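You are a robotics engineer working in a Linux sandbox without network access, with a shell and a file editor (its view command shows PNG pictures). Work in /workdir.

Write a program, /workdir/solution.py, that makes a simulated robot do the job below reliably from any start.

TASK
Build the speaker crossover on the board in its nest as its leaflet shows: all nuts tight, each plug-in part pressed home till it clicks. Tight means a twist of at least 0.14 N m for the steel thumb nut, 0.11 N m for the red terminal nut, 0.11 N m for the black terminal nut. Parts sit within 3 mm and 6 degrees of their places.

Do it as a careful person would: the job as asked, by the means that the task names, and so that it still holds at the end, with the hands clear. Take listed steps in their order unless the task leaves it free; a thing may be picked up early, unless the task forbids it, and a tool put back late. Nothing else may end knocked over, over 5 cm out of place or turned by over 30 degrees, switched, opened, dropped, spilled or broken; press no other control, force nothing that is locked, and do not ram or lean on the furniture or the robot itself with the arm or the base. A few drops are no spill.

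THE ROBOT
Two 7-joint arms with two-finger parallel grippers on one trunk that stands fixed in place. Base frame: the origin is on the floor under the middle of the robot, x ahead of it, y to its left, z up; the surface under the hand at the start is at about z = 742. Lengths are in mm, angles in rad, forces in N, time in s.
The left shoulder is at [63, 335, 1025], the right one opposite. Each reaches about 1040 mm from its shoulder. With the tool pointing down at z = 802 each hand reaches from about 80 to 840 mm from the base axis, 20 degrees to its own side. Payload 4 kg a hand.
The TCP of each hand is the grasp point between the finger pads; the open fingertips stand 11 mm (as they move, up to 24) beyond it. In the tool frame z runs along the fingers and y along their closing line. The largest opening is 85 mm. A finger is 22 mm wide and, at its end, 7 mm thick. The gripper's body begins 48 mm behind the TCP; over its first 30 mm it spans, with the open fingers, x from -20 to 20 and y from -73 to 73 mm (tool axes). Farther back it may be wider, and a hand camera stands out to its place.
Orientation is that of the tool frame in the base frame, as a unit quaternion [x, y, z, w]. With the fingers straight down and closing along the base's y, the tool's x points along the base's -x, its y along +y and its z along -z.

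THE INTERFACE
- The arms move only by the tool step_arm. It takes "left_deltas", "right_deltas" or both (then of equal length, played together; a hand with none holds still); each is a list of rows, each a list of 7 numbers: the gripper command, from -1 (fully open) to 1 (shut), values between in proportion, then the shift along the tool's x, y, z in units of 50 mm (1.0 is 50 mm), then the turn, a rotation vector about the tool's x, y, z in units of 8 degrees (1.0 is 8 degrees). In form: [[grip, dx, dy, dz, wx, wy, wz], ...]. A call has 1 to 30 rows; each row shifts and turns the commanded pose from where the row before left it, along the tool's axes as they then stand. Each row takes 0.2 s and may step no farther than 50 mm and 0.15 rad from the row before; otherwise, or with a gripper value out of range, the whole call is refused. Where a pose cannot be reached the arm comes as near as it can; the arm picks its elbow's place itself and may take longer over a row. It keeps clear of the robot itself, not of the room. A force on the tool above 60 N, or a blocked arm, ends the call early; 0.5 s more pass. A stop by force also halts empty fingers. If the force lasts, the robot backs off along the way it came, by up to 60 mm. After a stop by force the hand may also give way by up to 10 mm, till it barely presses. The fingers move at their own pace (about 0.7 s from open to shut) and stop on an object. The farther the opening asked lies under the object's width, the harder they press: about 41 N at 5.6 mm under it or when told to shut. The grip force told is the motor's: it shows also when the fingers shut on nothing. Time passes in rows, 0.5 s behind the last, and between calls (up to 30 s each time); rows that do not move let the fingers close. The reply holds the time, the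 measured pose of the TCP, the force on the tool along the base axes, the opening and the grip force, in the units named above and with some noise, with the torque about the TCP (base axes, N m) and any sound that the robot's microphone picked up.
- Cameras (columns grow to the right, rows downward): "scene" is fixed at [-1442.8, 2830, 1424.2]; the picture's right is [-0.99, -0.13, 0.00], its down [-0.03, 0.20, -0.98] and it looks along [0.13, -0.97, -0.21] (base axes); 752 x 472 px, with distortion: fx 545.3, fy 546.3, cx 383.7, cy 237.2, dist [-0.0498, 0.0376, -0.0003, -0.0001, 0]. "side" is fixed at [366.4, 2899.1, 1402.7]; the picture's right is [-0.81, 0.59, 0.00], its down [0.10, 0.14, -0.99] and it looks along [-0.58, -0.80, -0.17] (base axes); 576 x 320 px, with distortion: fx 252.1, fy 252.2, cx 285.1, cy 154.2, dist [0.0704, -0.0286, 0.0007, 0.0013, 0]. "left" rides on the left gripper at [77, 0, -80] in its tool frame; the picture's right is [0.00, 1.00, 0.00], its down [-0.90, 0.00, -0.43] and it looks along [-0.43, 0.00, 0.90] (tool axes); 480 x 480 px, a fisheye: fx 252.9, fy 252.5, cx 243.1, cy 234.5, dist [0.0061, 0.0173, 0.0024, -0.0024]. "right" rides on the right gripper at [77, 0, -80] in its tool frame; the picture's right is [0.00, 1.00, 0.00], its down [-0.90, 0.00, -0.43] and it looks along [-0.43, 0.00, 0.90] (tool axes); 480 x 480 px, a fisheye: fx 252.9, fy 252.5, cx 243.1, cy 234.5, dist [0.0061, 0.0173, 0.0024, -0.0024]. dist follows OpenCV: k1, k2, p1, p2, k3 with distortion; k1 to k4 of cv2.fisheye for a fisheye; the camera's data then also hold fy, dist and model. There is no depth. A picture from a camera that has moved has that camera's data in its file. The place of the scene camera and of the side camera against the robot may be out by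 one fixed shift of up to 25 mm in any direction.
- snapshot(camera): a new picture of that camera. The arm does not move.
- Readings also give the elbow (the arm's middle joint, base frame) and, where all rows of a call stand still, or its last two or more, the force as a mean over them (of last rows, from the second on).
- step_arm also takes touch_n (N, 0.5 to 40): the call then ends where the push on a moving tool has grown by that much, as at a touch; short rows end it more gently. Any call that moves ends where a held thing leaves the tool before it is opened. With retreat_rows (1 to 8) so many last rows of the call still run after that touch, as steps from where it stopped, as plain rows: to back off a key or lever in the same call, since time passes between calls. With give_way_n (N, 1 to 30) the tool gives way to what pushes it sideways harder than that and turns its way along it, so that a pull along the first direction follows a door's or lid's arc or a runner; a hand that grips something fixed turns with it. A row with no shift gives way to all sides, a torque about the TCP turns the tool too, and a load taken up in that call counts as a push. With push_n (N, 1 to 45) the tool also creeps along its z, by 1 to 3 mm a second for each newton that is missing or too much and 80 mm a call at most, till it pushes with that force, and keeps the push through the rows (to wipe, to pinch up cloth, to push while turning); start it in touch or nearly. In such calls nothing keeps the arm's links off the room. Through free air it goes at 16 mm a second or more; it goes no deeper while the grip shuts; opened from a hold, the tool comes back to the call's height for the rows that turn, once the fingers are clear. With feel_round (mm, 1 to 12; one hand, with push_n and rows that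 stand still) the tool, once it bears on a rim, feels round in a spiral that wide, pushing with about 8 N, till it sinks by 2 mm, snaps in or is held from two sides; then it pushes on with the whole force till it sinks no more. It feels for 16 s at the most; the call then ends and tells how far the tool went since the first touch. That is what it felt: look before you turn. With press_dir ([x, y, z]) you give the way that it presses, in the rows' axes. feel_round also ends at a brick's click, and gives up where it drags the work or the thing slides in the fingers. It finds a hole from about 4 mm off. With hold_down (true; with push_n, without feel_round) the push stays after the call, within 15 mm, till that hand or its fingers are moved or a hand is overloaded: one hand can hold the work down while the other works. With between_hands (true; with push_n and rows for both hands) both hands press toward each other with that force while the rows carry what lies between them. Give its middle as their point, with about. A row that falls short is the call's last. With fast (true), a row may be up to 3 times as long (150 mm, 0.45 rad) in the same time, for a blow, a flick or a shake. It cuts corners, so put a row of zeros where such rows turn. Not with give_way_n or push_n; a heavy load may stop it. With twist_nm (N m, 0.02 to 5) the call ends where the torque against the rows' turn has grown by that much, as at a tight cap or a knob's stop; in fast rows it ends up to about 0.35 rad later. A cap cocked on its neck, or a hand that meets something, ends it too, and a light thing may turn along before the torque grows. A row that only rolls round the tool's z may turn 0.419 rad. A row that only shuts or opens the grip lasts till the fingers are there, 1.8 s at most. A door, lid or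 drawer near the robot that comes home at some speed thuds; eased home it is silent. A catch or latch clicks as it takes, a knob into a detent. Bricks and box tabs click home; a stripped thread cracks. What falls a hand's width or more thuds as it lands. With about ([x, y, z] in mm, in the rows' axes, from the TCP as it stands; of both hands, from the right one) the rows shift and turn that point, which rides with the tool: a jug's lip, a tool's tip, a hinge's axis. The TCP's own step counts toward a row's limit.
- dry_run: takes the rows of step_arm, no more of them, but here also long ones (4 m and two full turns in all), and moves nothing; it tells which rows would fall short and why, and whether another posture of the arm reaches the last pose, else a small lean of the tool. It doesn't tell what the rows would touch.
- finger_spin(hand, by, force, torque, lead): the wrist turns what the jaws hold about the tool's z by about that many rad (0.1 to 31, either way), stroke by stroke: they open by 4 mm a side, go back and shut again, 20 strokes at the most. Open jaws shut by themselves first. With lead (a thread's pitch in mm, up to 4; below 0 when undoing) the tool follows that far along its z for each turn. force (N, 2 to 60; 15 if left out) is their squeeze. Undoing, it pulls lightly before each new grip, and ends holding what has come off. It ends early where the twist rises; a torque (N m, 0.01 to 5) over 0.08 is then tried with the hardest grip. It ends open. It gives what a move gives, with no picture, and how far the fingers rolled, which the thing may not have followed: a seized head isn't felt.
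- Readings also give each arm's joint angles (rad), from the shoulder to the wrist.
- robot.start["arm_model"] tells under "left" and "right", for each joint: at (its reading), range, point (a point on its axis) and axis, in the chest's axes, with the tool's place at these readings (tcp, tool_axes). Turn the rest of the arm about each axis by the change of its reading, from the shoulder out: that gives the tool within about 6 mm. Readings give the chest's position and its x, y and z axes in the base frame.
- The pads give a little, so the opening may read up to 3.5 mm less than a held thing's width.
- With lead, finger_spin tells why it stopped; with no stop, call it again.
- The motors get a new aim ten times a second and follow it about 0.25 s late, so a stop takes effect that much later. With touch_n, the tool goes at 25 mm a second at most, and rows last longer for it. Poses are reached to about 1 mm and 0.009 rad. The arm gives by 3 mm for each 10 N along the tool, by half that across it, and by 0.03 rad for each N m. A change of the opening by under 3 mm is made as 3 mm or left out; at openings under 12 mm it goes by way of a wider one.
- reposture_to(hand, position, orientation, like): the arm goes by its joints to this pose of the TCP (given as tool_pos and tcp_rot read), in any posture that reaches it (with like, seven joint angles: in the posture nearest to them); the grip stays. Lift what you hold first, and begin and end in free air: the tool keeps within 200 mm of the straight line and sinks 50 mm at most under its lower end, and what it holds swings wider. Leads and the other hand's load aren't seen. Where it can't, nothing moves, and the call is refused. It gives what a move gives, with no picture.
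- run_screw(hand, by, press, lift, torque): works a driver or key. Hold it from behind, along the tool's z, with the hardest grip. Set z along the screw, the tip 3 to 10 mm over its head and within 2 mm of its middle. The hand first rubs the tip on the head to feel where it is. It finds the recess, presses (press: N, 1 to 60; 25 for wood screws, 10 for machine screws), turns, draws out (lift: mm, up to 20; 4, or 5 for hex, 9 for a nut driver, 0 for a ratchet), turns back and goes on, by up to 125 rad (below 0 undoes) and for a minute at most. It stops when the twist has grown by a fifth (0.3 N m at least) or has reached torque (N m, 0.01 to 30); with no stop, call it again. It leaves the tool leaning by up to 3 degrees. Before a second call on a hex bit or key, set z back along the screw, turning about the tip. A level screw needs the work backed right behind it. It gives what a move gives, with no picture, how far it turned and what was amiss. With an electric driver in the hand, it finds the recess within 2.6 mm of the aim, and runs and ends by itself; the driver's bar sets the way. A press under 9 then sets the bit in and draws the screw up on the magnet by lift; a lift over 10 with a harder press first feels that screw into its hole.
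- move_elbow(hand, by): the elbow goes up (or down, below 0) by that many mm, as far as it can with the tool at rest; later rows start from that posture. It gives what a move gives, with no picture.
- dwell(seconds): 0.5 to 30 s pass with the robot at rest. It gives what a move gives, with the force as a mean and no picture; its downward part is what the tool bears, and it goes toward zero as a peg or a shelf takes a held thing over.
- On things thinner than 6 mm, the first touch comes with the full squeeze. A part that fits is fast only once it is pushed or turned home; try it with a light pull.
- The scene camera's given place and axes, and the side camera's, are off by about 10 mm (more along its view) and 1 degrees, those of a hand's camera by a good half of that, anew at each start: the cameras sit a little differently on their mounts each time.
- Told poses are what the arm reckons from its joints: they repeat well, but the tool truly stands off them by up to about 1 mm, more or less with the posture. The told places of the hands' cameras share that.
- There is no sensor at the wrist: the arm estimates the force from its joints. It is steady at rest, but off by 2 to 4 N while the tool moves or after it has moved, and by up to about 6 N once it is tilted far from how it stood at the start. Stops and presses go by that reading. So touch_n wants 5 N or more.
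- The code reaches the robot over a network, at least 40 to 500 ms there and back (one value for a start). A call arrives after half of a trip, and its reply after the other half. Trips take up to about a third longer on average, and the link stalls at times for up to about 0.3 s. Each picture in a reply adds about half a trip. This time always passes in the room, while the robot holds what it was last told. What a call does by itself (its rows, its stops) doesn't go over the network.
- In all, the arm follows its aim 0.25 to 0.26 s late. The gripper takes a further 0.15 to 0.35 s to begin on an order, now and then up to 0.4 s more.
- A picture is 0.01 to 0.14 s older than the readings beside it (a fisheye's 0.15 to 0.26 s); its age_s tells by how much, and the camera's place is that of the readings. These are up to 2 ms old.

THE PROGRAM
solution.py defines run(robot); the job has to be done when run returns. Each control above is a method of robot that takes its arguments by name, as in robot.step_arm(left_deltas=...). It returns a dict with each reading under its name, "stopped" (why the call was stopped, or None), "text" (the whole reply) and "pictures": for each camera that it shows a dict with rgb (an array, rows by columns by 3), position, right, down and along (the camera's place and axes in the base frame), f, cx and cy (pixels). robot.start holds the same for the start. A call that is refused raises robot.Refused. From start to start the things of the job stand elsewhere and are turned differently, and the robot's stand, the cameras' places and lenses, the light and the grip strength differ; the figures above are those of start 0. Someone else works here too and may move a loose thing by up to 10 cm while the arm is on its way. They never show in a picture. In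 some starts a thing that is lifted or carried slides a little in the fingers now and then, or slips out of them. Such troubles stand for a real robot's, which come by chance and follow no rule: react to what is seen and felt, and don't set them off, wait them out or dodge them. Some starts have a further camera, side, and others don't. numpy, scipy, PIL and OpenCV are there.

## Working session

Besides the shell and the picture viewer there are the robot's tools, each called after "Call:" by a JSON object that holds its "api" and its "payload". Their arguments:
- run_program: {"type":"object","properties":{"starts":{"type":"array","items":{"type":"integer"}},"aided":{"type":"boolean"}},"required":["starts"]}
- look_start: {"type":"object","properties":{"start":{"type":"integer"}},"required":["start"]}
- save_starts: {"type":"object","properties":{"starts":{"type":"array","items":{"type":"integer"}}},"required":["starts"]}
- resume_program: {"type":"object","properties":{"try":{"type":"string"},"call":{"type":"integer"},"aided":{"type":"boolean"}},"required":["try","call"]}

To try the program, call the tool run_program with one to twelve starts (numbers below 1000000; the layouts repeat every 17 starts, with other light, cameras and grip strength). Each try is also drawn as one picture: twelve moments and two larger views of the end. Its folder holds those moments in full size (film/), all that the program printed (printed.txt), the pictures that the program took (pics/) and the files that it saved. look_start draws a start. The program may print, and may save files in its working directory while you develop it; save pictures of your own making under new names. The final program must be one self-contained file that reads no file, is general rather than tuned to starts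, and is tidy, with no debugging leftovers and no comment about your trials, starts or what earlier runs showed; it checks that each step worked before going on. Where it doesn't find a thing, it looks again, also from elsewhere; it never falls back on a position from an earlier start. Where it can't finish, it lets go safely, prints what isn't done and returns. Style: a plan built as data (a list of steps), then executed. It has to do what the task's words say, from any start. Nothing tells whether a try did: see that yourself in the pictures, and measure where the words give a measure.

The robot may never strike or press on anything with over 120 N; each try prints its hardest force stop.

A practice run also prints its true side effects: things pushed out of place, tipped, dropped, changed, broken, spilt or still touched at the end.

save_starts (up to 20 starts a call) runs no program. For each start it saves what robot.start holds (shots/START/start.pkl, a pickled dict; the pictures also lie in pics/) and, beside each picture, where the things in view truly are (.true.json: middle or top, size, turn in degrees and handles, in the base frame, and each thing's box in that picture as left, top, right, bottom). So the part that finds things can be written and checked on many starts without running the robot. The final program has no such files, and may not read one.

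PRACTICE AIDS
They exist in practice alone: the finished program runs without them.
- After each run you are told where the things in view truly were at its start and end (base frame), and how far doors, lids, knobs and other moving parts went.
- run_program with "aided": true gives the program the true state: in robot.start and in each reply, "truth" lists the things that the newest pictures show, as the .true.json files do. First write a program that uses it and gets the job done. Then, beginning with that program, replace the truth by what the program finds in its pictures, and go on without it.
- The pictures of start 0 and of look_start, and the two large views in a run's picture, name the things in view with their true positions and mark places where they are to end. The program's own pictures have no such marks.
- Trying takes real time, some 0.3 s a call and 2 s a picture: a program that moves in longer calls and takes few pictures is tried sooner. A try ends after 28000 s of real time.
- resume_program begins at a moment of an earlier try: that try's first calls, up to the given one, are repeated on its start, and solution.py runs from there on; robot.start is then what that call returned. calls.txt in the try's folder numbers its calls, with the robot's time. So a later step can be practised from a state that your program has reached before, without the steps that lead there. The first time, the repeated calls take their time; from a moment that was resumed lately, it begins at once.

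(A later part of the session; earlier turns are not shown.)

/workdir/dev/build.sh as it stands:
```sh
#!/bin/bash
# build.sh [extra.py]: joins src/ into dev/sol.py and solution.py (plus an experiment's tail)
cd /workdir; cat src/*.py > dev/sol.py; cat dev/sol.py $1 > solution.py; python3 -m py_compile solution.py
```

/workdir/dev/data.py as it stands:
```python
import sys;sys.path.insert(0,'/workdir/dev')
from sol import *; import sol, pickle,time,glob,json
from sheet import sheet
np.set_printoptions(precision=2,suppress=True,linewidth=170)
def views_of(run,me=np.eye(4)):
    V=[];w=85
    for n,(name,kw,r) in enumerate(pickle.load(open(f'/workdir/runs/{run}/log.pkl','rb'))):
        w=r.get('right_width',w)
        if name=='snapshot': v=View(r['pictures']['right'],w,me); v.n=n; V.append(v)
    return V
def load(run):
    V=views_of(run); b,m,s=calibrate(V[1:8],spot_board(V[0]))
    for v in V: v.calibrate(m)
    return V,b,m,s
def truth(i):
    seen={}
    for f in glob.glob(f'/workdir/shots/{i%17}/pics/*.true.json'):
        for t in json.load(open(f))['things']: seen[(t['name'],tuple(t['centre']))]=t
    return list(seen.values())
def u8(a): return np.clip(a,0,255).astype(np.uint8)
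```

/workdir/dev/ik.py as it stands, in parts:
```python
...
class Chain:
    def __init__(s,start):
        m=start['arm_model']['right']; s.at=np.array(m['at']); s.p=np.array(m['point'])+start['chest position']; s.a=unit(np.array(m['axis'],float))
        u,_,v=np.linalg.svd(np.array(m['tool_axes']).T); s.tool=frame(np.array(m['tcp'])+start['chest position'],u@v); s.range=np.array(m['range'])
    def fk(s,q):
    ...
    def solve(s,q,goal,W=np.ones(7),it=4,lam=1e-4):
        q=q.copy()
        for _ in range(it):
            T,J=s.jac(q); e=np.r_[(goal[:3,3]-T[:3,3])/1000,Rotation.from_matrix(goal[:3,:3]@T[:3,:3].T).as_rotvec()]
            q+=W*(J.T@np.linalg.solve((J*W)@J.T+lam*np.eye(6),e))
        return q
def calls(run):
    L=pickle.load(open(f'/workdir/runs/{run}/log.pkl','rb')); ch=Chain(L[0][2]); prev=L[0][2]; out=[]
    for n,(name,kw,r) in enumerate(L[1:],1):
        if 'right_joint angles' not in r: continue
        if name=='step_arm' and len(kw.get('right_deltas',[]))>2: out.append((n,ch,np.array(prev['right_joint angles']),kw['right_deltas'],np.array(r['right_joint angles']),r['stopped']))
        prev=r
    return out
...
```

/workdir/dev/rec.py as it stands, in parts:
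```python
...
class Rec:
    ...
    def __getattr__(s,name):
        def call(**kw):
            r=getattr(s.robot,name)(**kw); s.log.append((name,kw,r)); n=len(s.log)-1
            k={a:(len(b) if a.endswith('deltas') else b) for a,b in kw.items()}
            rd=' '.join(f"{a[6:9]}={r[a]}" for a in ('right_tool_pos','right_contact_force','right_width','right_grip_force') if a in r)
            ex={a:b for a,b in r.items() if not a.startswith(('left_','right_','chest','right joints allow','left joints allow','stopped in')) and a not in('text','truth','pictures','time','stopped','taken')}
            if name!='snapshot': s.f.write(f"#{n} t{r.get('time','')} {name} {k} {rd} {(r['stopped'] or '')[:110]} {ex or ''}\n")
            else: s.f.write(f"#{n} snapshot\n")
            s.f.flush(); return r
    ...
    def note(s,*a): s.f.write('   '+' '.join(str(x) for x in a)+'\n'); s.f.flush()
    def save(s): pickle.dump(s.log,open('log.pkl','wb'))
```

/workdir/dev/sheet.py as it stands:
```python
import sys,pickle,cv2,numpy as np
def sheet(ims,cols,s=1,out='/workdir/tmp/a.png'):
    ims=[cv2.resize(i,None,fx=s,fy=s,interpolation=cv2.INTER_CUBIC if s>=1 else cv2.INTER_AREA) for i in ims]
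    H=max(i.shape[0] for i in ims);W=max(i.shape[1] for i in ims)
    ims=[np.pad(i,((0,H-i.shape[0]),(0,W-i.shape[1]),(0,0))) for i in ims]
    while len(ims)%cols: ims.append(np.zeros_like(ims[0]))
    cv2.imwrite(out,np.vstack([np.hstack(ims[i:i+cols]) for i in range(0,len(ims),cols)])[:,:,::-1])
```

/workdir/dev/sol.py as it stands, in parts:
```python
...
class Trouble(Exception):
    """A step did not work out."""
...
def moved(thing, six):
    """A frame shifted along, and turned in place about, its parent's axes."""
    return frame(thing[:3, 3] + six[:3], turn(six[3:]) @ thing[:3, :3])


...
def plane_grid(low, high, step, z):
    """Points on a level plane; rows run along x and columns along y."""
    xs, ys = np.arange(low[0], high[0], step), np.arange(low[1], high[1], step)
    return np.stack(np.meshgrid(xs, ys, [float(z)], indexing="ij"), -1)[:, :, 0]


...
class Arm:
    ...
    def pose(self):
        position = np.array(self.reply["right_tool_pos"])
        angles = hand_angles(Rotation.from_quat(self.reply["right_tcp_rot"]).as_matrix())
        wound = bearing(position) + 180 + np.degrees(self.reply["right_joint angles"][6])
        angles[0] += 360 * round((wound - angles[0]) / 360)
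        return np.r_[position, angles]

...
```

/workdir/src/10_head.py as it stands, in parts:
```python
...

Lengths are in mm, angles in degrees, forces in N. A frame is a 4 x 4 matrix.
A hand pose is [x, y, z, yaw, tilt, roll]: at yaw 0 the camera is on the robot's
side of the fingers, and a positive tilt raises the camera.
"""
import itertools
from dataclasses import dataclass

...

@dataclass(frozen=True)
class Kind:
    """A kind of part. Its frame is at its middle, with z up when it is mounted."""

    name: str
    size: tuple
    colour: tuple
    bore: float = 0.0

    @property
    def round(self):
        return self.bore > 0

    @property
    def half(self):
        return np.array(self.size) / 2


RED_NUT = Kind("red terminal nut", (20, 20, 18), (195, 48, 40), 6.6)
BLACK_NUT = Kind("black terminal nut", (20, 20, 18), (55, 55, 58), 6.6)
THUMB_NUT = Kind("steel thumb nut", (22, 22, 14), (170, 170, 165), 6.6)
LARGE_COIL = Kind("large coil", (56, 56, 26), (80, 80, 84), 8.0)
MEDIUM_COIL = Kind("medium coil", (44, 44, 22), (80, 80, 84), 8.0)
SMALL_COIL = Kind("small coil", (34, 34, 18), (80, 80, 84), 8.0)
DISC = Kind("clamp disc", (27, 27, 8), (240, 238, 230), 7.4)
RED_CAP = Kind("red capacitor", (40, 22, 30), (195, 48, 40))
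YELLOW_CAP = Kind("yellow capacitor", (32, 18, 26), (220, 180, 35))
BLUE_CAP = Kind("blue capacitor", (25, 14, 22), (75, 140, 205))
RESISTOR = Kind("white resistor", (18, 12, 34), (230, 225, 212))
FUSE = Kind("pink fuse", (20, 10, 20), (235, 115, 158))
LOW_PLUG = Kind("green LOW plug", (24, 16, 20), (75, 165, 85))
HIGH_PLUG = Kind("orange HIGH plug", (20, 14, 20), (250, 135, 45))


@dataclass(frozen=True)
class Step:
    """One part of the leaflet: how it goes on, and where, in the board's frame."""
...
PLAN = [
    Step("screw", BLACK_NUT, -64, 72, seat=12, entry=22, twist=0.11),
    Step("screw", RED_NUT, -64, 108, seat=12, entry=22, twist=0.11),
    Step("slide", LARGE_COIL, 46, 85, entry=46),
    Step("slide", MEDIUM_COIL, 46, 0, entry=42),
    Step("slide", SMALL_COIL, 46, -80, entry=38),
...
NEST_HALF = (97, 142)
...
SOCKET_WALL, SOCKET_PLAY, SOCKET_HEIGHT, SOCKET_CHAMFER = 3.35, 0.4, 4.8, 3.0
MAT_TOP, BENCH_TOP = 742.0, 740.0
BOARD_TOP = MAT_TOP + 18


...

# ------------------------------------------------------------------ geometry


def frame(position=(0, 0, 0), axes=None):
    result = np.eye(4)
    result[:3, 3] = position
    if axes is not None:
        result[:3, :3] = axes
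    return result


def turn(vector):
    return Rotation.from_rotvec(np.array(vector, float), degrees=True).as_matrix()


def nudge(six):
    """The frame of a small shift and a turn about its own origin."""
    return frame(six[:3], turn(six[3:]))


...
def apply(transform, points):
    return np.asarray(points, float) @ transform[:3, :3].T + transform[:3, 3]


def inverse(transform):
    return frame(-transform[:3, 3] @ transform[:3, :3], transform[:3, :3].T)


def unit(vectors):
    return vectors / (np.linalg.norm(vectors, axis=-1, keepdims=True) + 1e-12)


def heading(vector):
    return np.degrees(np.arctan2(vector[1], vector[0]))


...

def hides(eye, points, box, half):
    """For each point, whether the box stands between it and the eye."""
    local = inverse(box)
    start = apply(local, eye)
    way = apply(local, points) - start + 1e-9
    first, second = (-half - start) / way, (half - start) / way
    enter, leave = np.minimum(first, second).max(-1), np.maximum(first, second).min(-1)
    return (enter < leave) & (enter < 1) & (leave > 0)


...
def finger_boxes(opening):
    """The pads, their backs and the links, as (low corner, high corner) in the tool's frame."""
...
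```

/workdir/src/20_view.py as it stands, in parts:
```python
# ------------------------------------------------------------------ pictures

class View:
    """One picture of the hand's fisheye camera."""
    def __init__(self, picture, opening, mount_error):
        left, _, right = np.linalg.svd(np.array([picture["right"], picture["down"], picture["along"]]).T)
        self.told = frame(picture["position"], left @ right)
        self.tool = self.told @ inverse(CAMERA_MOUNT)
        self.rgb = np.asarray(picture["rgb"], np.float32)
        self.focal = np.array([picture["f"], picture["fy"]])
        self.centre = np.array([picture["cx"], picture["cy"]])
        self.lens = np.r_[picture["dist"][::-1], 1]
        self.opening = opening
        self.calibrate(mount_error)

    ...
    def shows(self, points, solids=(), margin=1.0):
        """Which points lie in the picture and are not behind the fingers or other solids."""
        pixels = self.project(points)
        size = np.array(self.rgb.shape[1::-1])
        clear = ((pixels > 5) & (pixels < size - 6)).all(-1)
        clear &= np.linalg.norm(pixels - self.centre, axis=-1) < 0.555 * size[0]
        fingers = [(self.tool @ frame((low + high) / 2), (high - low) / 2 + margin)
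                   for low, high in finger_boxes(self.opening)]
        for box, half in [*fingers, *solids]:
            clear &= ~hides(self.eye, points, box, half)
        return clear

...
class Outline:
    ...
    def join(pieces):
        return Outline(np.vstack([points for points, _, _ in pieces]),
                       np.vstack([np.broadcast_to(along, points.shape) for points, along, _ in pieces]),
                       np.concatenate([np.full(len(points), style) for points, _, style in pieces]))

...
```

View /workdir/tmp/a.png

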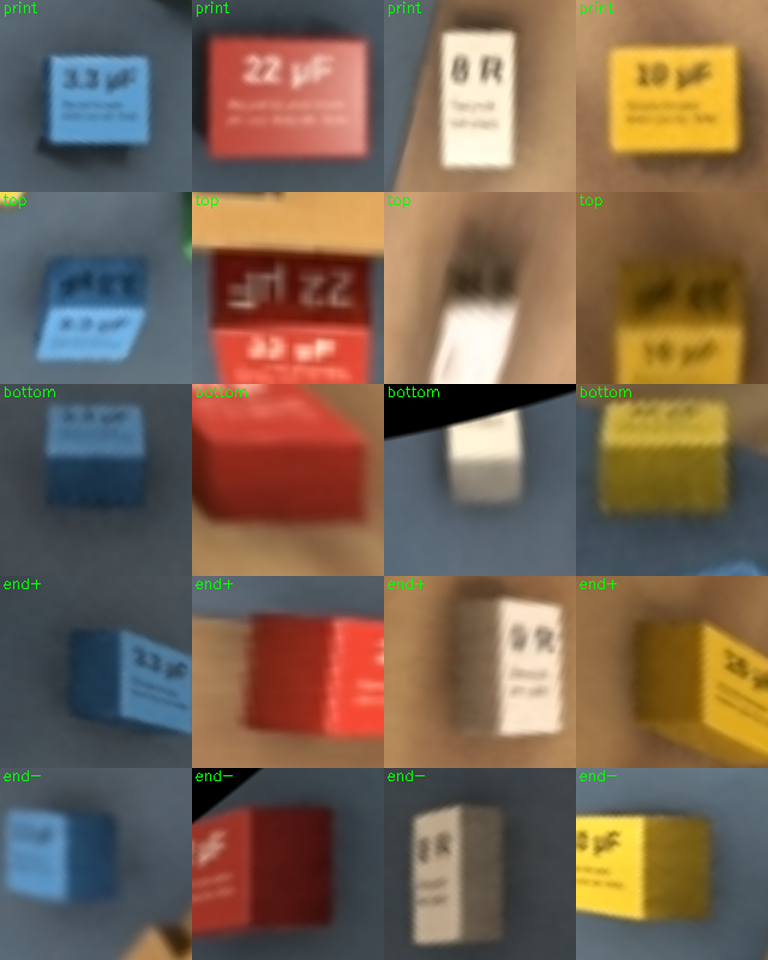

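```bash
cd /workdir && python3 - <<'EOF'
import re
s=open('src/10_head.py').read()
s=s[:s.index('def hides(')]
s=s.replace('''Lengths are in mm, angles in degrees, forces in N. A frame is a 4 x 4 matrix.
A hand pose is [x, y, z, yaw, tilt, roll]: at yaw 0 the camera is on the robot's
side of the fingers, and a positive tilt raises the camera.
''','''Lengths are in mm, angles in degrees (joints in rad), forces in N. A frame is a 4 x 4 matrix.
''').replace('import itertools\n','import functools\nimport itertools\n')
s+='''def lifted(thing, height):
    return frame(thing[:3, 3] + height * UP, thing[:3, :3])


def six_between(start, end):
    """The shift and turn that lead from one frame to the other, in the first one's axes."""
    change = inverse(start) @ end
    return np.r_[change[:3, 3], Rotation.from_matrix(change[:3, :3]).as_rotvec(degrees=True)]


def frames_between(start, end, stride):
    """Evenly spaced frames from just after `start` to `end`."""
    change = six_between(start, end)
    count = int(max(np.linalg.norm(change[:3]) / stride, np.linalg.norm(change[3:]) / 7.5)) + 1
    return [start @ nudge(change * (index + 1) / count) for index in range(count)]


def nearest_axes(columns):
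    left, _, right = np.linalg.svd(np.array(columns, float).T)
    return left @ right


@dataclass
class Solid:
    """A box, or a cylinder about its frame's z."""

    frame: np.ndarray
    half: np.ndarray
    round: bool = False

    @staticmethod
    def spanning(one, other, round=False):
        one, other = np.array(one, float), np.array(other, float)
        return Solid(frame((one + other) / 2), abs(other - one) / 2, round)

    def within(self, parent):
        return Solid(parent @ self.frame, self.half, self.round)

    def grown(self, margin):
        return Solid(self.frame, self.half + margin, self.round)

    def gaps(self, points):
        """How far each point is from the solid; below zero inside it."""
        local = abs(apply(inverse(self.frame), points))
        if self.round:
            local[..., :2] = np.hypot(local[..., :1], local[..., 1:2]) * (1, 0)
        excess = local - self.half
        return np.linalg.norm(np.maximum(excess, 0), axis=-1) + np.minimum(excess.max(-1), 0)

    def hides(self, eye, points):
        """For each point, whether the solid's box stands between it and the eye."""
        local = inverse(self.frame)
        start = apply(local, eye)
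        way = apply(local, points) - start + 1e-9
        first, second = (-self.half - start) / way, (self.half - start) / way
        enter, leave = np.minimum(first, second).max(-1), np.maximum(first, second).min(-1)
        return (enter < leave) & (enter < 1) & (leave > 0)

    def skin(self, spacing):
        """Points all over the surface."""
        ticks = [np.linspace(-half, half, int(2 * half / spacing) + 2) for half in self.half]
        grid = np.stack(np.meshgrid(*ticks), -1).reshape(-1, 3)
        grid = grid[(abs(grid) > self.half - 1e-6).any(1)]
        if self.round:
            grid[:, :2] = unit(grid[:, :2]) * abs(grid[:, :2]).max(1, keepdims=True)
        return apply(self.frame, grid)


# ------------------------------------------------------------------ the hand's shape

CAMERA_MOUNT = frame((77, 0, -80), [[0, -0.90283, -0.43], [1, 0, 0], [0, -0.43, 0.90283]])
FULL_OPENING = 85.0
FINGER_HALF_WIDTH = 11.0
HAND_BODY = [Solid.spanning((-38, -38, -140), (38, 38, -68), round=True),
             Solid.spanning((-46, -46, -200), (46, 46, -125), round=True),
             Solid.spanning((-58, -19, -125), (-30, 19, -85)),
             Solid.spanning((68, -13, -135), (100, 13, -80)),
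             Solid.spanning((40, -45, -185), (80, 45, -135))]


def hand_axes(yaw, tilt=0.0):
    """At yaw 0 the camera is on the robot's side of the fingers; a positive tilt raises it."""
    return Rotation.from_euler("ZY", [yaw, tilt], degrees=True).as_matrix() @ np.diag([-1.0, 1, -1])


def fingertip(opening):
    """How far the fingertips stand beyond the TCP; they swing on links."""
    return np.sqrt(57.15 ** 2 - (opening / 2 - 6) ** 2) - 32.8


def fingers(opening):
    """The pads, their backs and the links, in the tool's frame."""
    gap, tip = opening / 2, fingertip(opening)
    solids = []
    for side in (-1, 1):
        solids += [Solid.spanning((-11, side * gap, tip - 38), (11, side * (gap + 7.5), tip)),
                   Solid.spanning((-8, side * (gap + 7), tip - 40), (8, side * (gap + 14.5), tip - 6))]
    for half_x, half_y, setback in ((20, gap + 19, 37), (14, gap + 33, 44), (14, min(gap + 48, 75), 58),
                                    (14, max(gap + 33, 64), 72)):
        solids.append(Solid.spanning((-half_x, -half_y, -100), (half_x, half_y, tip - setback)))
    return solids


@functools.cache
def hand_points(opening):
    """Points all over the hand, each with the room that it needs round it."""
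    solids = fingers(opening)
    fine = np.vstack([solid.skin(7) for solid in solids[:4]])
    coarse = np.vstack([solid.skin(16) for solid in solids[4:] + HAND_BODY])
    return np.vstack([fine, coarse]), np.r_[np.zeros(len(fine)), np.full(len(coarse), 7.0)]


'''
s=s.replace('''# ------------------------------------------------------------------ geometry

''','''# ------------------------------------------------------------------ geometry

UP = np.array([0, 0, 1.0])

''')
open('src/10_head.py','w').write(s)
v=open('src/20_view.py').read()
v=v.replace('''        left, _, right = np.linalg.svd(np.array([picture["right"], picture["down"], picture["along"]]).T)
        self.told = frame(picture["position"], left @ right)
''','''        self.told = frame(picture["position"], nearest_axes([picture[name] for name in ("right", "down", "along")]))
''').replace('''        fingers = [(self.tool @ frame((low + high) / 2), (high - low) / 2 + margin)
                   for low, high in finger_boxes(self.opening)]
        for box, half in [*fingers, *solids]:
            clear &= ~hides(self.eye, points, box, half)
''','''        for solid in [*(finger.within(self.tool).grown(margin) for finger in fingers(self.opening)), *solids]:
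            clear &= ~solid.hides(self.eye, points)
''')
open('src/20_view.py','w').write(v)
EOF
cat > src/50_arm.py <<'EOF'
# ------------------------------------------------------------------ the arm's shape


class Chain:
    """The kinematics of the right arm."""

    def __init__(self, start):
        model, chest = start["arm_model"]["right"], np.array(start["chest position"])
        self.home = np.array(model["at"])
        self.limits = np.array(model["range"])
        self.points = model["point"] + chest
        self.axes = unit(np.array(model["axis"], float))
        self.tool = frame(model["tcp"] + chest, nearest_axes(model["tool_axes"]))
        self.shoulder = self.points[1]
        self.upper_arm, self.forearm = np.linalg.norm(np.diff(self.points[1::2], axis=0), axis=1)
        self.wrist = apply(inverse(self.tool), self.points[5])

    def forward(self, joints):
        """The tool's frame, and a point on each joint's axis with that axis."""
        turns = Rotation.from_rotvec(self.axes * (joints - self.home)[:, None]).as_matrix()
        link, points, axes = np.eye(4), [], []
        for point, axis, axes_turned in zip(self.points, self.axes, turns):
            points.append(apply(link, point))
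            axes.append(link[:3, :3] @ axis)
            link = link @ frame(point - axes_turned @ point, axes_turned)
        return link @ self.tool, np.array(points), np.array(axes)

    def settle(self, joints, goal, free=slice(None)):
        """The joints that reach the goal by the least motion, as the robot picks them; or None."""
        joints = joints.copy()
        for _ in range(25):
            tool, points, axes = self.forward(joints)
            error = np.r_[(goal[:3, 3] - tool[:3, 3]) / 1000,
                          Rotation.from_matrix(goal[:3, :3] @ tool[:3, :3].T).as_rotvec()]
            if abs(error).max() < 3e-4:
                return (joints + np.pi) % (2 * np.pi) - np.pi
            rates = np.vstack([np.cross(axes, tool[:3, 3] - points).T / 1000, axes.T])[:, free]
            step = rates.T @ np.linalg.solve(rates @ rates.T + 1e-4 * np.eye(6), error)
            joints[free] += step / max(1, 2 * abs(step).max())
        return None

    def comfortable(self, joints):
        """Whether the joints are off their limits, and elbow and wrist are not straight."""
        return (joints is not None and joints[3] > 0.25 and joints[5] > 0.2
                and (abs(joints - self.limits.mean(1)) < np.ptp(self.limits, axis=1) / 2 - 0.06).all())

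    def posture(self, goal, swing):
        """Joints for the goal with the elbow up and the upper arm rolled by `swing`; or None."""
        wrist = apply(goal, self.wrist) - self.shoulder
        distance = np.linalg.norm(wrist)
        bend = (distance ** 2 - self.upper_arm ** 2 - self.forearm ** 2) / (2 * self.upper_arm * self.forearm)
        if not -0.85 < bend < 0.98:
            return None
        elbow = np.arccos(bend)
        lean = np.arccos(wrist[2] / distance) - np.arcsin(self.forearm * np.sin(elbow) / distance)
        joints = np.array([np.arctan2(wrist[1], wrist[0]), lean, swing, elbow, 0, 1, 0])
        tool = self.forward(joints)[0]
        joints[6] = np.radians(heading(-goal[:3, 0]) - heading(-tool[:3, 0]))
        joints = self.settle((joints + np.pi) % (2 * np.pi) - np.pi, goal, [0, 1, 3, 4, 5, 6])
        return joints if self.comfortable(joints) else None

    def follow(self, joints, goals):
        """The joints along a path of rows; None where it gets uncomfortable."""
        path = []
        for goal in goals:
            after = self.settle(joints, goal)
            if not self.comfortable(after) or abs(after - joints).max() > 0.6:
                return None
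            path.append(joints := after)
        return path

    def links(self, joints):
        """The tool's frame, and points along the upper arm, forearm and wrist."""
        tool, points, _ = self.forward(joints)
        corners = [points[1], points[3], points[5], apply(tool, (0, 0, -190))]
        return tool, np.vstack([np.linspace(start, end, 9) for start, end in zip(corners, corners[1:])])


LINK_RADIUS = 62.0


def is_clear(points, room, solids):
    """Whether every point has its room from every solid."""
    low, high = points.min(0), points.max(0)
    for solid in solids:
        middle = solid.frame[:3, 3]
        reach = abs(solid.frame[:3, :3]) @ solid.half + np.max(room)
        if ((middle + reach > low) & (middle - reach < high)).all() and (solid.gaps(points) < room).any():
            return False
    return True


def hand_is_clear(tool, opening, solids):
    points, room = hand_points(round(opening))
    return is_clear(apply(tool, points), room, solids)


# ------------------------------------------------------------------ moving the arm


class Arm:
    """The right arm, with the frame that it was last told (`aim`) and the one it has (`tool`)."""

    def __init__(self, robot):
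        self.robot = robot
        self.reply = robot.start
        self.chain = Chain(robot.start)
        self.aim = self.tool
        self.grip = self.grip_for(self.opening)
        self.mount_error = np.eye(4)

    @property
    def tool(self):
        return frame(self.reply["right_tool_pos"], Rotation.from_quat(self.reply["right_tcp_rot"]).as_matrix())

    @property
    def joints(self):
        return np.array(self.reply["right_joint angles"])

    @property
    def opening(self):
        return self.reply["right_width"]

    @staticmethod
    def grip_for(opening):
        return float(np.clip(1 - 2 * opening / FULL_OPENING, -1, 1))

    def play(self, changes, **options):
        rows = [[self.grip, *(float(value) for value in change / np.repeat((50, 8), 3))] for change in changes]
        self.reply = self.robot.step_arm(right_deltas=rows, **options)

    def rest(self, rows=2, **options):
        self.play(np.zeros((rows, 6)), **options)

    def jaws(self, opening):
        self.grip = self.grip_for(opening)
        self.rest(1)

    def look(self):
        """A picture, taken once the arm is at rest."""
        self.rest()
        return View(self.robot.snapshot(camera="right")["pictures"]["right"], self.opening, self.mount_error)

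    def arrived(self, goal):
        off = abs(six_between(goal, self.tool))
        there = not self.reply["stopped"] and off[:3].max() < 4 and off[3:].max() < 2.5
        self.aim = goal if there else self.tool
        return there

    def slide(self, goal, stride=25.0, **options):
        """Goes straight to the goal; False if the arm stopped or fell short."""
        path = [self.aim, *frames_between(self.aim, goal, stride)]
        for first in range(0, len(path) - 1, 30):
            leg = path[first:first + 31]
            self.play([six_between(*pair) for pair in zip(leg, leg[1:])], **options)
            if not self.arrived(leg[-1]):
                return False
        return True

    def swing(self, goal, joints):
        """Goes to the goal by its joints; False if the arm stopped or fell short."""
        self.reply = self.robot.reposture_to(hand="right", position=goal[:3, 3].tolist(), like=joints.tolist(),
                                             orientation=Rotation.from_matrix(goal[:3, :3]).as_quat().tolist())
        return self.arrived(goal)


EOF
dev/build.sh; cat > tmp/v.py <<'EOF'
import sys; sys.path.insert(0,'/workdir/dev')
from data import *
st=pickle.load(open('/workdir/shots/0/start.pkl','rb')); ch=Chain(st)
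print(len(hand_points(30)[0]), ch.upper_arm,ch.forearm,ch.wrist)
t=time.time();n=0
for p in ((380,-435,770),(380,-700,770),(550,-200,770),(550,-700,770)):
  print(p)
  for tilt in (0,-35,55):
    row=[]
    for yaw in range(0,360,30):
        g=frame(p,hand_axes(yaw,tilt)); r=''
        for sw in (0,0.5,-0.5):
            q=ch.posture(g,sw); n+=1
            r+='.' if q is None else str(int(q[5]*4))
        row.append(r)
    print(f'{tilt:4d}',' '.join(row))
print((time.time()-t)/n)
EOF
python3 tmp/v.py
```

```text
1370 420.7424033776486 314.38199694002833 [   0.18   -0.13 -309.5 ]
(380, -435, 770)
   0 111 11. 111 111 111 111 111 111 111 111 1.1 111
 -35 ... ... 241 343 454 454 445 444 324 213 ... ...
  55 .66 55. 44. .2. ... ... ... 3.1 ..2 5.4 6.5 .66
(380, -700, 770)
   0 233 233 233 233 233 233 233 233 233 233 233 23.
 -35 230 342 454 565 666 666 556 435 324 2.3 ..2 12.
  55 77. 556 435 .25 ... 45. .5. 463 675 ..7 ... ...
(550, -200, 770)
   0 233 233 233 233 233 233 233 233 233 233 233 233
 -35 1.2 12. 23. 342 454 665 676 667 656 445 324 2.3
  55 ... ... .7. 657 435 ..5 ..5 .5. .5. 453 675 ...
(550, -700, 770)
   0 344 344 344 344 344 344 344 344 344 344 3.4 .44
 -35 13. 342 565 ... ... ... ... 666 435 213 1.2 .11
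  55 ... ... 546 325 ..4 .4. 34. 453 676 ... ... ...
0.0007221604938860293
```

```bash
cd /workdir && python3 - <<'EOF'
s=open('src/10_head.py').read()
s=s.replace('''@dataclass
class Solid:''','''def squared(axes, direction):
    """The axes turned just enough for the nearest of them to lie along the direction."""
    nearest = axes[:, abs(direction @ axes).argmax()]
    across = np.cross(nearest * np.sign(nearest @ direction), direction)
    return turn(unit(across) * np.degrees(np.arcsin(np.linalg.norm(across)))) @ axes


@dataclass
class Solid:''')
s=s.replace('''MAT_TOP, BENCH_TOP = 742.0, 740.0
BOARD_TOP = MAT_TOP + 18
''','''MAT_EDGE, MAT_HALF_WIDTH = -120, 367
MAT_LEVEL, BENCH_LEVEL = -18.0, -20.0
BOARD_TOP = 742 - MAT_LEVEL
''')
open('src/10_head.py','w').write(s)
EOF
cat > src/55_bench.py <<'EOF'
# ------------------------------------------------------------------ the workplace


@dataclass(eq=False)
class Part:
    kind: Kind
    frame: np.ndarray

    @property
    def solid(self):
        return Solid(self.frame, self.kind.half, self.kind.round)

    @property
    def turns_to_go(self):
        """How many quarter turns it takes to set the part upright."""
        top = self.frame[2, 2]
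        return round(np.degrees(np.arccos(np.clip(abs(top) if self.kind.round else top, -1, 1))) / 90)


# What stands round the nest, in the board's frame, with some room to spare.
FURNITURE = [Solid.spanning((-375, -463, -60), (400, 1500, BENCH_LEVEL)),
             Solid.spanning((MAT_EDGE, -MAT_HALF_WIDTH, -60), (400, 1500, MAT_LEVEL)),
             Solid.spanning((-NEST_HALF[0] - 2, -NEST_HALF[1] - 2, -60), (NEST_HALF[0] + 2, NEST_HALF[1] + 2, 5)),
             Solid.spanning((-1500, -900, -760), (900, -457, 1500)),
             Solid.spanning((370, -900, -760), (900, 1500, 1500)),
             Solid.spanning((-1500, -900, -760), (-535, -75, 1500)),
             Solid.spanning((-130, 420, -60), (400, 1500, 0)),
             Solid.spanning((-150, 530, -60), (400, 1500, 90)),
             Solid.spanning((170, 480, -60), (400, 1500, 260))]
ROBOT_STAND = Solid.spanning((-200, -450, 0), (160, 450, 880))
HOVER = 80.0


class Bench:
    """What is known of the board, the leaflet and the parts."""

    def __init__(self, board, leaflet):
        self.board = board
        self.leaflet = leaflet
        self.loose = []
        self.done = []

    def place_of(self, step, bottom):
        """The frame of a step's part, its label facing the robot, with its underside at a height over the board."""
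        return self.board @ frame((step.x, step.y, bottom + step.kind.half[2]), turn((0, 0, -90)))

    def level(self, position):
        """The height of the mat or the bare bench at a place."""
        x, y, _ = apply(inverse(self.board), position)
        return self.board[2, 3] + (MAT_LEVEL if x > MAT_EDGE and y > -MAT_HALF_WIDTH else BENCH_LEVEL)

    def lies_flat(self, solid):
        return np.ptp([self.level(point) for point in solid.grown(1).skin(100)]) == 0

    def mounted(self):
        """The studs, and the parts that are on the board."""
        studs = [Solid.spanning((step.x - 3, step.y - 3, 0), (step.x + 3, step.y + 3, step.entry), round=True)
                 for step in PLAN if step.action == "screw"]
        return ([stud.within(self.board) for stud in studs]
                + [Part(step.kind, self.place_of(step, step.seat)).solid for step in self.done])

    def obstacles(self, but=None):
        things = self.mounted() + [part.solid for part in self.loose if part is not but]
        return ([solid.within(self.board) for solid in FURNITURE] + [ROBOT_STAND, self.leaflet.grown(5)]
                + [solid.grown(3) for solid in things])

    def hover_over(self, tool):
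        return lifted(tool, max(20, self.board[2, 3] + HOVER - apply(tool, (0, 0, 24))[2]))


# ------------------------------------------------------------------ planning moves and grasps


@dataclass
class Hold:
    """How a part sits in the hand."""

    kind: Kind
    frame: np.ndarray
    width: float
    opening: float

    @property
    def solid(self):
        return Solid(self.frame, self.kind.half, self.kind.round)


@dataclass
class Visit:
    """A frame for the tool, and the frame and joints from which it is reached straight down."""

    tool: np.ndarray
    hover: np.ndarray
    joints: np.ndarray


@dataclass
class Move:
    """A part taken up, and where it is set down again unless it is ready to be mounted."""

    hold: Hold
    take: Visit
    put: Visit = None


def closing_lines(part):
    """The level lines along which jaws can close on a part, with the part's frame and width for each."""
    if part.kind.round:
        frames = [part.frame @ nudge((0, 0, 0, 0, 0, spin)) for spin in range(0, 360, 15)]
        lines = [(spun[:3, 1], spun, part.kind.size[1]) for spun in frames]
    else:
        lines = [(side * axis, part.frame, width)
                 for axis, width in zip(part.frame[:3, :3].T, part.kind.size) for side in (1, -1)]
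    return [(line, spun, width) for line, spun, width in lines if abs(line[2]) < 0.2]


def grasp(kind, lying, yaw, tilt, width, floors):
    """The tool's frame for a grasp whose fingertips keep their distance from some of the part's faces.

    `floors` holds that distance with the direction, seen from the part's middle, of each such face.
    """
    axes = hand_axes(yaw, tilt)
    tip = 8 * axes[:, 2]
    for distance, way in floors:
        most = abs(way @ lying[:3, :3]) @ kind.half - distance - FINGER_HALF_WIDTH * abs(way @ axes[:, 0])
        tip -= way * max(0, tip @ way - most)
    return frame(lying[:3, 3] + tip - fingertip(width) * axes[:, 2], axes)


def hold_after(kind, lying, tool, width, opening):
    """How the part will sit once the jaws have centred and squared it."""
    held = inverse(tool) @ lying
    return Hold(kind, frame(held[:3, 3] * (1, 0, 1), squared(held[:3, :3], np.array([0, 1.0, 0]))), width, opening)


class Planner:
    """Finds postures, routes and grasps that keep hand and arm clear of everything."""

    def __init__(self, chain, bench):
        self.chain = chain
        self.bench = bench
        self.hub = chain.posture(frame(apply(bench.board, (-90, 40, 200)), hand_axes(180)), 0)

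    def posture_is_clear(self, joints, opening, solids, load=None):
        tool, links = self.chain.links(joints)
        return (is_clear(links, LINK_RADIUS, solids) and hand_is_clear(tool, opening, solids)
                and (load is None or is_clear(apply(tool, load.skin(15)), 8, solids)))

    def line_is_clear(self, start, end, opening, solids, load=None):
        count = int(abs(end - start) @ (16, 16, 10, 12, 8, 8, 5)) + 3
        return all(self.posture_is_clear(joints, opening, solids, load)
                   for joints in np.linspace(start, end, count)[1:-1])

    def hub_for(self, joints):
        return np.r_[self.hub[:6], joints[6]]

    def route(self, start, end, opening, solids, load=None):
        """The postures to go through on the way from one posture to another."""
        for stops in ([], [self.hub_for(start)], [self.hub_for(end)]):
            way = [start, *stops, end]
            if all(self.line_is_clear(*leg, opening, solids, load) for leg in zip(way, way[1:])):
                return stops
        return [self.hub_for(start), self.hub_for(end)]

    def visit(self, tool, openings, solids, hover=None):
        """A clear way to the tool's frame for the jaws at these openings, or None."""
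        hover = self.bench.hover_over(tool) if hover is None else hover
        path = frames_between(hover, tool, 12)
        if not all(hand_is_clear(goal, opening, solids) for goal in path[::-1] for opening in openings):
            return None
        for swing in (0, 0.45, -0.45, 0.9, -0.9):
            joints = self.chain.posture(hover, swing)
            below = None if joints is None else self.chain.follow(joints, path)
            if (below and all(is_clear(self.chain.links(one)[1], LINK_RADIUS, solids) for one in (joints, below[-1]))
                    and self.line_is_clear(joints, self.hub_for(joints), max(openings), solids)):
                return Visit(tool, hover, joints)
        return None

    def takes(self, part, choices, solids):
        """The moves that take the part, for choices of (line, frame, width, tilt, floors)."""
        for spare, (line, lying, width, tilt, floors) in itertools.product((16, 9), choices):
            tool = grasp(part.kind, lying, heading(line) - 90, tilt, width, floors)
            if visit := self.visit(tool, (width + spare, width), solids):
                yield Move(hold_after(part.kind, lying, tool, width, width + spare), visit)

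    def mounting_move(self, part, solids):
        """An upright grasp from which the part can go on the board."""
        kind = part.kind
        if part.turns_to_go or not self.bench.lies_flat(part.solid):
            return None
        floors = [(kind.size[2] - kind.grip_depth, -UP)]
        choices = [(line, lying, width, 0, floors) for line, lying, width in closing_lines(part)
                   if width == kind.size[1] and abs(line @ lying[:3, 1]) > 0.9]
        choices.sort(key=lambda choice: choice[0][1])
        return next(self.takes(part, choices, solids), None)

    def free_spots(self, part):
        """Places with room round them, where the arm moves at ease; the best first."""
        places = apply(self.bench.board, plane_grid((-260, -300), (101, 301), 20, 0).reshape(-1, 3))
        places[:, 2] = [self.bench.level(place) for place in places]
        room = np.min([solid.gaps(places + 12 * UP) for solid in self.bench.obstacles(part)[2:]], 0)
        merit = np.minimum(room, 90) - 0.1 * np.linalg.norm(places - apply(self.bench.board, (-170, 0, 0)), axis=1)
        spots = []
        for index in np.argsort(-merit):
            if (room[index] > part.kind.half.max() + 18 and len(spots) < 8
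                    and all(np.linalg.norm(places[index] - spot) > 70 for spot in spots)
                    and self.bench.lies_flat(Solid(frame(places[index]), np.full(3, part.kind.half.max() + 12)))):
                spots.append(places[index])
        return spots

    def puts(self, hold, axes, spots, solids):
        """The ways to set a held part down with its axes like these but for the heading, and how it then lies."""
        height = abs(axes[2]) @ hold.kind.half
        for spot, yaw in itertools.product(spots, range(0, 360, 20)):
            lying = frame(spot + height * UP, turn((0, 0, yaw)) @ axes)
            if visit := self.visit(lying @ inverse(hold.frame), (hold.opening, hold.width), solids):
                yield visit, Part(hold.kind, lying)

    def regrasps(self, part, quarter_turn, solids):
        """The moves that shift a part, or turn it a quarter towards upright, with the axes it gets."""
        tilts = (-38, 52, -32, 58, -44, 46) if quarter_turn else (0, 15, -15, 28, -28, 40, 52)
        for tilt, (line, lying, width) in itertools.product(tilts, closing_lines(part)):
            tipping = turn(-np.sign(tilt) * 90 * quarter_turn * unit(line * (1, 1, 0)))
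            axes = squared(tipping @ lying[:3, :3], UP)
            if Part(part.kind, frame(axes=axes)).turns_to_go == part.turns_to_go - quarter_turn:
                choice = (line, lying, width, tilt, [(2.5, -UP), (2.5, -UP @ tipping)])
                for move in itertools.islice(self.takes(part, [choice], solids), 1):
                    yield move, axes

    def next_move(self, part, original=None, may_shift=True):
        """The first of the moves that bring a part into the hand upright, or None."""
        original = original or part
        solids = self.bench.obstacles(original)
        if move := self.mounting_move(part, solids):
            return move
        spots = self.free_spots(original)
        for quarter_turn in [1] * (part.turns_to_go > 0) + [0] * may_shift:
            for move, axes in itertools.islice(self.regrasps(part, quarter_turn, solids), 6):
                for put, after in itertools.islice(self.puts(move.hold, axes, spots, solids), 20):
                    if self.next_move(after, original, may_shift=bool(quarter_turn)):
                        return Move(move.hold, move.take, put)
        return None


EOF
python3 - <<'EOF'
s=open('/workdir/src/10_head.py').read()
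a=s.index('@dataclass(frozen=True)\nclass Kind'); b=s.index('@dataclass(frozen=True)\nclass Step')
s=s[:a]+'''@dataclass(frozen=True)
class Kind:
    """A kind of part. Its frame is at its middle, with z up when it is mounted."""

    name: str
    size: tuple
    colour: tuple
    grip_depth: float      # how far below its top the fingertips reach when it is mounted
    bore: float = 0.0

    @property
    def round(self):
        return self.bore > 0

    @property
    def half(self):
        return np.array(self.size) / 2


RED_NUT = Kind("red terminal nut", (20, 20, 18), (195, 48, 40), 9, 6.6)
BLACK_NUT = Kind("black terminal nut", (20, 20, 18), (55, 55, 58), 9, 6.6)
THUMB_NUT = Kind("steel thumb nut", (22, 22, 14), (170, 170, 165), 10, 6.6)
LARGE_COIL = Kind("large coil", (56, 56, 26), (80, 80, 84), 17, 8.0)
MEDIUM_COIL = Kind("medium coil", (44, 44, 22), (80, 80, 84), 14, 8.0)
SMALL_COIL = Kind("small coil", (34, 34, 18), (80, 80, 84), 11, 8.0)
DISC = Kind("clamp disc", (27, 27, 8), (240, 238, 230), 6, 7.4)
RED_CAP = Kind("red capacitor", (40, 22, 30), (195, 48, 40), 21)
YELLOW_CAP = Kind("yellow capacitor", (32, 18, 26), (220, 180, 35), 17)
BLUE_CAP = Kind("blue capacitor", (25, 14, 22), (75, 140, 205), 13)
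RESISTOR = Kind("white resistor", (18, 12, 34), (230, 225, 212), 23)
FUSE = Kind("pink fuse", (20, 10, 20), (235, 115, 158), 12)
LOW_PLUG = Kind("green LOW plug", (24, 16, 20), (75, 165, 85), 12)
HIGH_PLUG = Kind("orange HIGH plug", (20, 14, 20), (250, 135, 45), 12)


'''+s[b:]
open('/workdir/src/10_head.py','w').write(s)
EOF
dev/build.sh; cat > dev/aid.py <<'EOF'
def kind_of(name):
    for key,k in (('red t',RED_NUT),('black t',BLACK_NUT),('thumb',THUMB_NUT),('large',LARGE_COIL),('medium',MEDIUM_COIL),('small',SMALL_COIL),('disc',DISC),('red cap',RED_CAP),('yellow',YELLOW_CAP),('blue',BLUE_CAP),('resis',RESISTOR),('fuse',FUSE),('green',LOW_PLUG),('orange',HIGH_PLUG)):
        if key in name: return k
def part_of(t): return Part(kind_of(t['name']),frame(t['centre'],turn((0,0,t['yaw']))@turn((90*(t['tilt']>45),0,0))))
def leaflet_at(board,x=170,y=0,yaw=0): return Solid.spanning((0,-212,0),(12,212,260)).within(board@frame((x,y,-18),turn((0,0,yaw)))@frame(axes=turn((0,30,0))))
EOF
cat > tmp/v.py <<'EOF'
import sys; sys.path.insert(0,'/workdir/dev')
from data import *
exec(open('/workdir/dev/aid.py').read())
st=pickle.load(open('/workdir/shots/0/start.pkl','rb')); ch=Chain(st)
board=frame((570,-435,760)); bench=Bench(board,leaflet_at(board,200,-30)); bench.loose=[part_of(t) for t in truth(0)]
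pl=Planner(ch,bench)
def ang(T): return np.round(Rotation.from_matrix(T[:3,:3]@np.diag([-1,1,-1])).as_euler('ZYX',degrees=True)[:2])
for p in bench.loose:
    t=time.time(); m=pl.next_move(p)
    print(p.kind.name,p.frame[:3,3],None if m is None else (ang(m.take.tool),m.hold.opening-m.hold.width,m.hold.frame[:3,3],m.put and (m.put.tool[:3,3],ang(m.put.tool))),round(time.time()-t,2))
EOF
python3 tmp/v.py
```

```text
large coil [ 528. -178.  755.] (array([-179.,    0.]), 16, array([ 0.  ,  0.  , 15.95]), None) 0.02
clamp disc [ 746. -265.  746.] (array([-22.,   0.]), 16, array([ 0.  ,  0.  , 21.86]), None) 0.05
medium coil [ 373. -458.  751.] (array([-176.,    0.]), 16, array([ 0.  ,  0.  , 19.06]), None) 0.02
clamp disc [ 589. -258.  746.] (array([-140.,    0.]), 16, array([ 0.  ,  0.  , 21.86]), None) 0.03
small coil [ 718. -324.  751.] (array([-176.,    0.]), 16, array([ 0.  ,  0.  , 21.28]), None) 0.03
clamp disc [ 648. -134.  746.] (array([176.,   0.]), 16, array([ 0.  ,  0.  , 21.86]), None) 0.03
red terminal nut [ 405. -826.  749.] (array([-134.,    0.]), 16, array([ 0.  ,  0.  , 24.21]), None) 0.03
black terminal nut [ 438. -474.  749.] (array([-174.,    0.]), 16, array([ 0.  ,  0.  , 24.21]), None) 0.02
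steel thumb nut [ 707. -484.  749.] (array([180.,   0.]), 16, array([ 0.  ,  0.  , 21.13]), None) 0.03
steel thumb nut [ 338. -203.  747.] (array([175.,   0.]), 16, array([ 0.  ,  0.  , 21.13]), None) 0.02
steel thumb nut [ 644. -211.  749.] (array([178.,   0.]), 16, array([ 0.  ,  0.  , 21.13]), None) 0.03
red capacitor [ 492. -769.  753.] (array([-134.,  -38.]), 16, array([ 1.96,  0.  , 18.89]), (array([ 303.46, -369.7 ,  765.09]), array([-114.,   52.]))) 1.71
yellow capacitor [ 370. -763.  749.] (array([-31., -38.]), 16, array([ 1.61,  0.  , 22.56]), (array([ 326.09, -364.66,  765.62]), array([-31.,  52.]))) 1.73
blue capacitor [ 713. -568.  749.] (array([5., 0.]), 16, array([ 0.  ,  0.  , 19.48]), (array([ 370.  , -575.  ,  766.48]), array([5., 0.]))) 2.21
blue capacitor [ 641. -690.  749.] (array([-43., -38.]), 16, array([ 1.27, -0.  , 25.87]), (array([ 325.48, -369.44,  765.93]), array([-43.,  52.]))) 1.6
white resistor [ 425. -293.  746.] (array([-78., -38.]), 16, array([ 5.9 ,  0.  , 23.82]), (array([ 374.66, -356.91,  767.02]), array([-78.,  52.]))) 0.08
```

```bash
cd /workdir && cat dev/aid.py > dev/x_mech4.py; cat >> dev/x_mech4.py <<'EOF'
import sys,os; sys.path.insert(0,'/workdir/dev')
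from rec import Rec
import json,glob
def run(robot):
    k=int(os.getcwd().split('start')[-1])//17-12
    robot=Rec(robot); arm=Arm(robot); note=robot.note
    board=frame((570,-435,760)); bench=Bench(board,leaflet_at(board,200,-30))
    T=json.load(open('/workdir/shots/0/pics/000_right.true.json'))['things']
    T+=[dict(name=n,centre=c,yaw=y,tilt=90) for n,c,y in (('orange',(375,-610,747),0),('green',(540,-830,750),0),('resis',(565,-726,748),-144),('fuse',(691,-856,745),-20))]
    bench.loose=[part_of(t) for t in T]; pl=Planner(arm.chain,bench)
    def must(ok): 
        if not ok: raise Trouble('stopped')
    def snap(name=None):
        v=arm.look()
        for t in robot.log[-1][2].get('truth',[]):
            if name and name in t['name'] and np.linalg.norm(np.array(t['centre'])-arm.tool[:3,3])<140: note(t['name'],t['centre'],t['yaw'],t['tilt'],t['size'])
    def go(v,hold=None,but=None):
        for q in pl.route(arm.joints,v.joints,arm.opening,bench.obstacles(but),hold and hold.solid): must(arm.swing(arm.chain.forward(q)[0],q))
        must(arm.swing(v.hover,v.joints)); note('dq',np.round(arm.joints-v.joints,2))
    def fetch(part,name):
        while True:
            m=pl.next_move(part); arm.jaws(m.hold.opening); go(m.take); snap(name)
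            must(arm.slide(lifted(m.take.tool,12))); must(arm.slide(m.take.tool,4)); arm.jaws(0); snap(name); must(arm.slide(m.take.hover,20))
            if not m.put: bench.loose.remove(part); return m.hold
            go(m.put,m.hold,part); must(arm.slide(lifted(m.put.tool,10),20)); snap(name); arm.slide(lifted(m.put.tool,0.5),2,touch_n=6); arm.jaws(m.hold.opening); snap(name)
            must(arm.slide(m.put.hover,20)); part.frame=m.put.tool@m.hold.frame
    def over(step,hold,off=(0,0,0),flip=0,yaw=180):
        place=bench.place_of(step,step.seat)
        if step.kind.round: tool=frame(place[:3,3]+UP*hold.frame[2,3],hand_axes(yaw))
        else: tool=place@nudge((0,0,0,0,0,180*flip))@inverse(hold.frame)
        tool=moved(tool,np.array([off[0],off[1],0,0,0,off[2]]))
        v=pl.visit(tool,(hold.width+6,),bench.obstacles()[3:9]); go(v,hold); must(arm.slide(lifted(tool,step.entry-step.seat+4),20)); return tool
    def spin(by,tq):
        arm.reply=robot.finger_spin(hand='right',by=by,force=20,torque=tq,lead=1.0); arm.aim=arm.tool; arm.grip=arm.grip_for(arm.opening)
        note(heading(-arm.tool[:3,0]),arm.reply['right_ft_torque']); return arm.reply['stopped']
    def ring(i,step,name,yaw=180):
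        hold=fetch(bench.loose[i] if isinstance(i,int) else i,name); tool=over(step,hold,yaw=yaw); arm.slide(lifted(tool,-4),1.5,touch_n=6); note('touch',arm.tool[2,3]-tool[2,3])
        if step.twist:
            for _ in range(4):
                if spin(25,0.2): break
        else: arm.jaws(hold.opening)
        snap(name); bench.done.append(step)
    def up(): must(arm.slide(bench.hover_over(arm.aim),20))
    def plug(part,step,name,off,mode='push',flip=0):
        hold=fetch(part,name); tool=over(step,hold,off,flip); snap(name); H=lambda: round(arm.tool[2,3]-tool[2,3],1)
        arm.slide(lifted(tool,-5),1,touch_n=6); note('touch at',H()); snap(name)
        if mode=='rows': arm.slide(lifted(tool,-16),0.7,touch_n=38); note('pressed',H()); arm.rest()
        elif mode=='feel': arm.rest(5,push_n=40,feel_round=4); note('pressed',H())
        else:
            for f in (10,20,30,45): arm.rest(6,push_n=f); note('pressed',f,H())
        arm.aim=arm.tool; snap(name); arm.jaws(hold.width+8); note('free',H()); arm.aim=arm.tool; must(arm.slide(lifted(tool,40))); snap(name)
        arm.jaws(0); top=frame((*tool[:2,3],760+step.kind.size[2]+fingertip(0)),tool[:3,:3]); H=lambda: round(arm.tool[2,3]-top[2,3],1)
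        arm.slide(lifted(top,7)); arm.slide(lifted(top,-5),1,touch_n=6); note('top touch',H())
        for f in (20,45): arm.rest(8,push_n=f); note('top pressed',f,H())
        arm.aim=arm.tool; up(); snap(name)
    P=list(bench.loose)
    try:
        p=np.array(robot.start['left_tool_pos']); d=(np.array([300,500,1100])-p)*[-1,1,-1]/15/50
        robot.step_arm(left_deltas=[[-1,*map(float,d),0,0,0]]*15)
        if k in (1,12):
            ring(P[7],PLAN[0],'black')
            if k==1:
                for tq in (0.3,0.4,0.55,0.7,0.9): spin(1,tq); snap('black')
            else: up(); ring(P[6],PLAN[1],'terminal')
        if k==2:
            ring(P[4],PLAN[4],'small'); up(); ring(P[3],PLAN[7],'disc'); up(); ring(P[10],PLAN[10],'thumb')
            for tq in (0.3,0.4,0.55,0.7,0.9): spin(1,tq); snap('thumb')
        b=(P[14],PLAN[12],'blue')
        if k==3: plug(*b,(0,0,0),'rows')
        if k==4: plug(P[13],PLAN[11],'blue',(0,0,0),flip=1)
        if k==5: plug(*b,(1.8,0,0))
        if k==6: plug(*b,(0,1.8,0))
        if k==7: plug(*b,(3,3,0),'feel')
        if k==8: plug(*b,(0,0,7))
        if k==9: plug(P[15],PLAN[18],'resis',(0,0,0))
        if k==10: plug(P[11],PLAN[14],'red cap',(0,0,0))
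        if k==11: plug(P[12],PLAN[13],'yellow',(0,0,0))
    except Trouble as e: print('trouble',e)
    finally: robot.save()
EOF
sed -i "s/'time','stopped','taken')/'time','stopped','taken','head pan, tilt','stops so far')/; s/k={a:(len(b) if a.endswith('deltas') else b) for a,b in kw.items()}/k={a.replace('right_deltas','n'):(len(b) if a.endswith('deltas') else b) for a,b in kw.items() if a not in ('hand','like','orientation','position')}/" dev/rec.py
dev/build.sh dev/x_mech4.py
```

```text
(no output)
```

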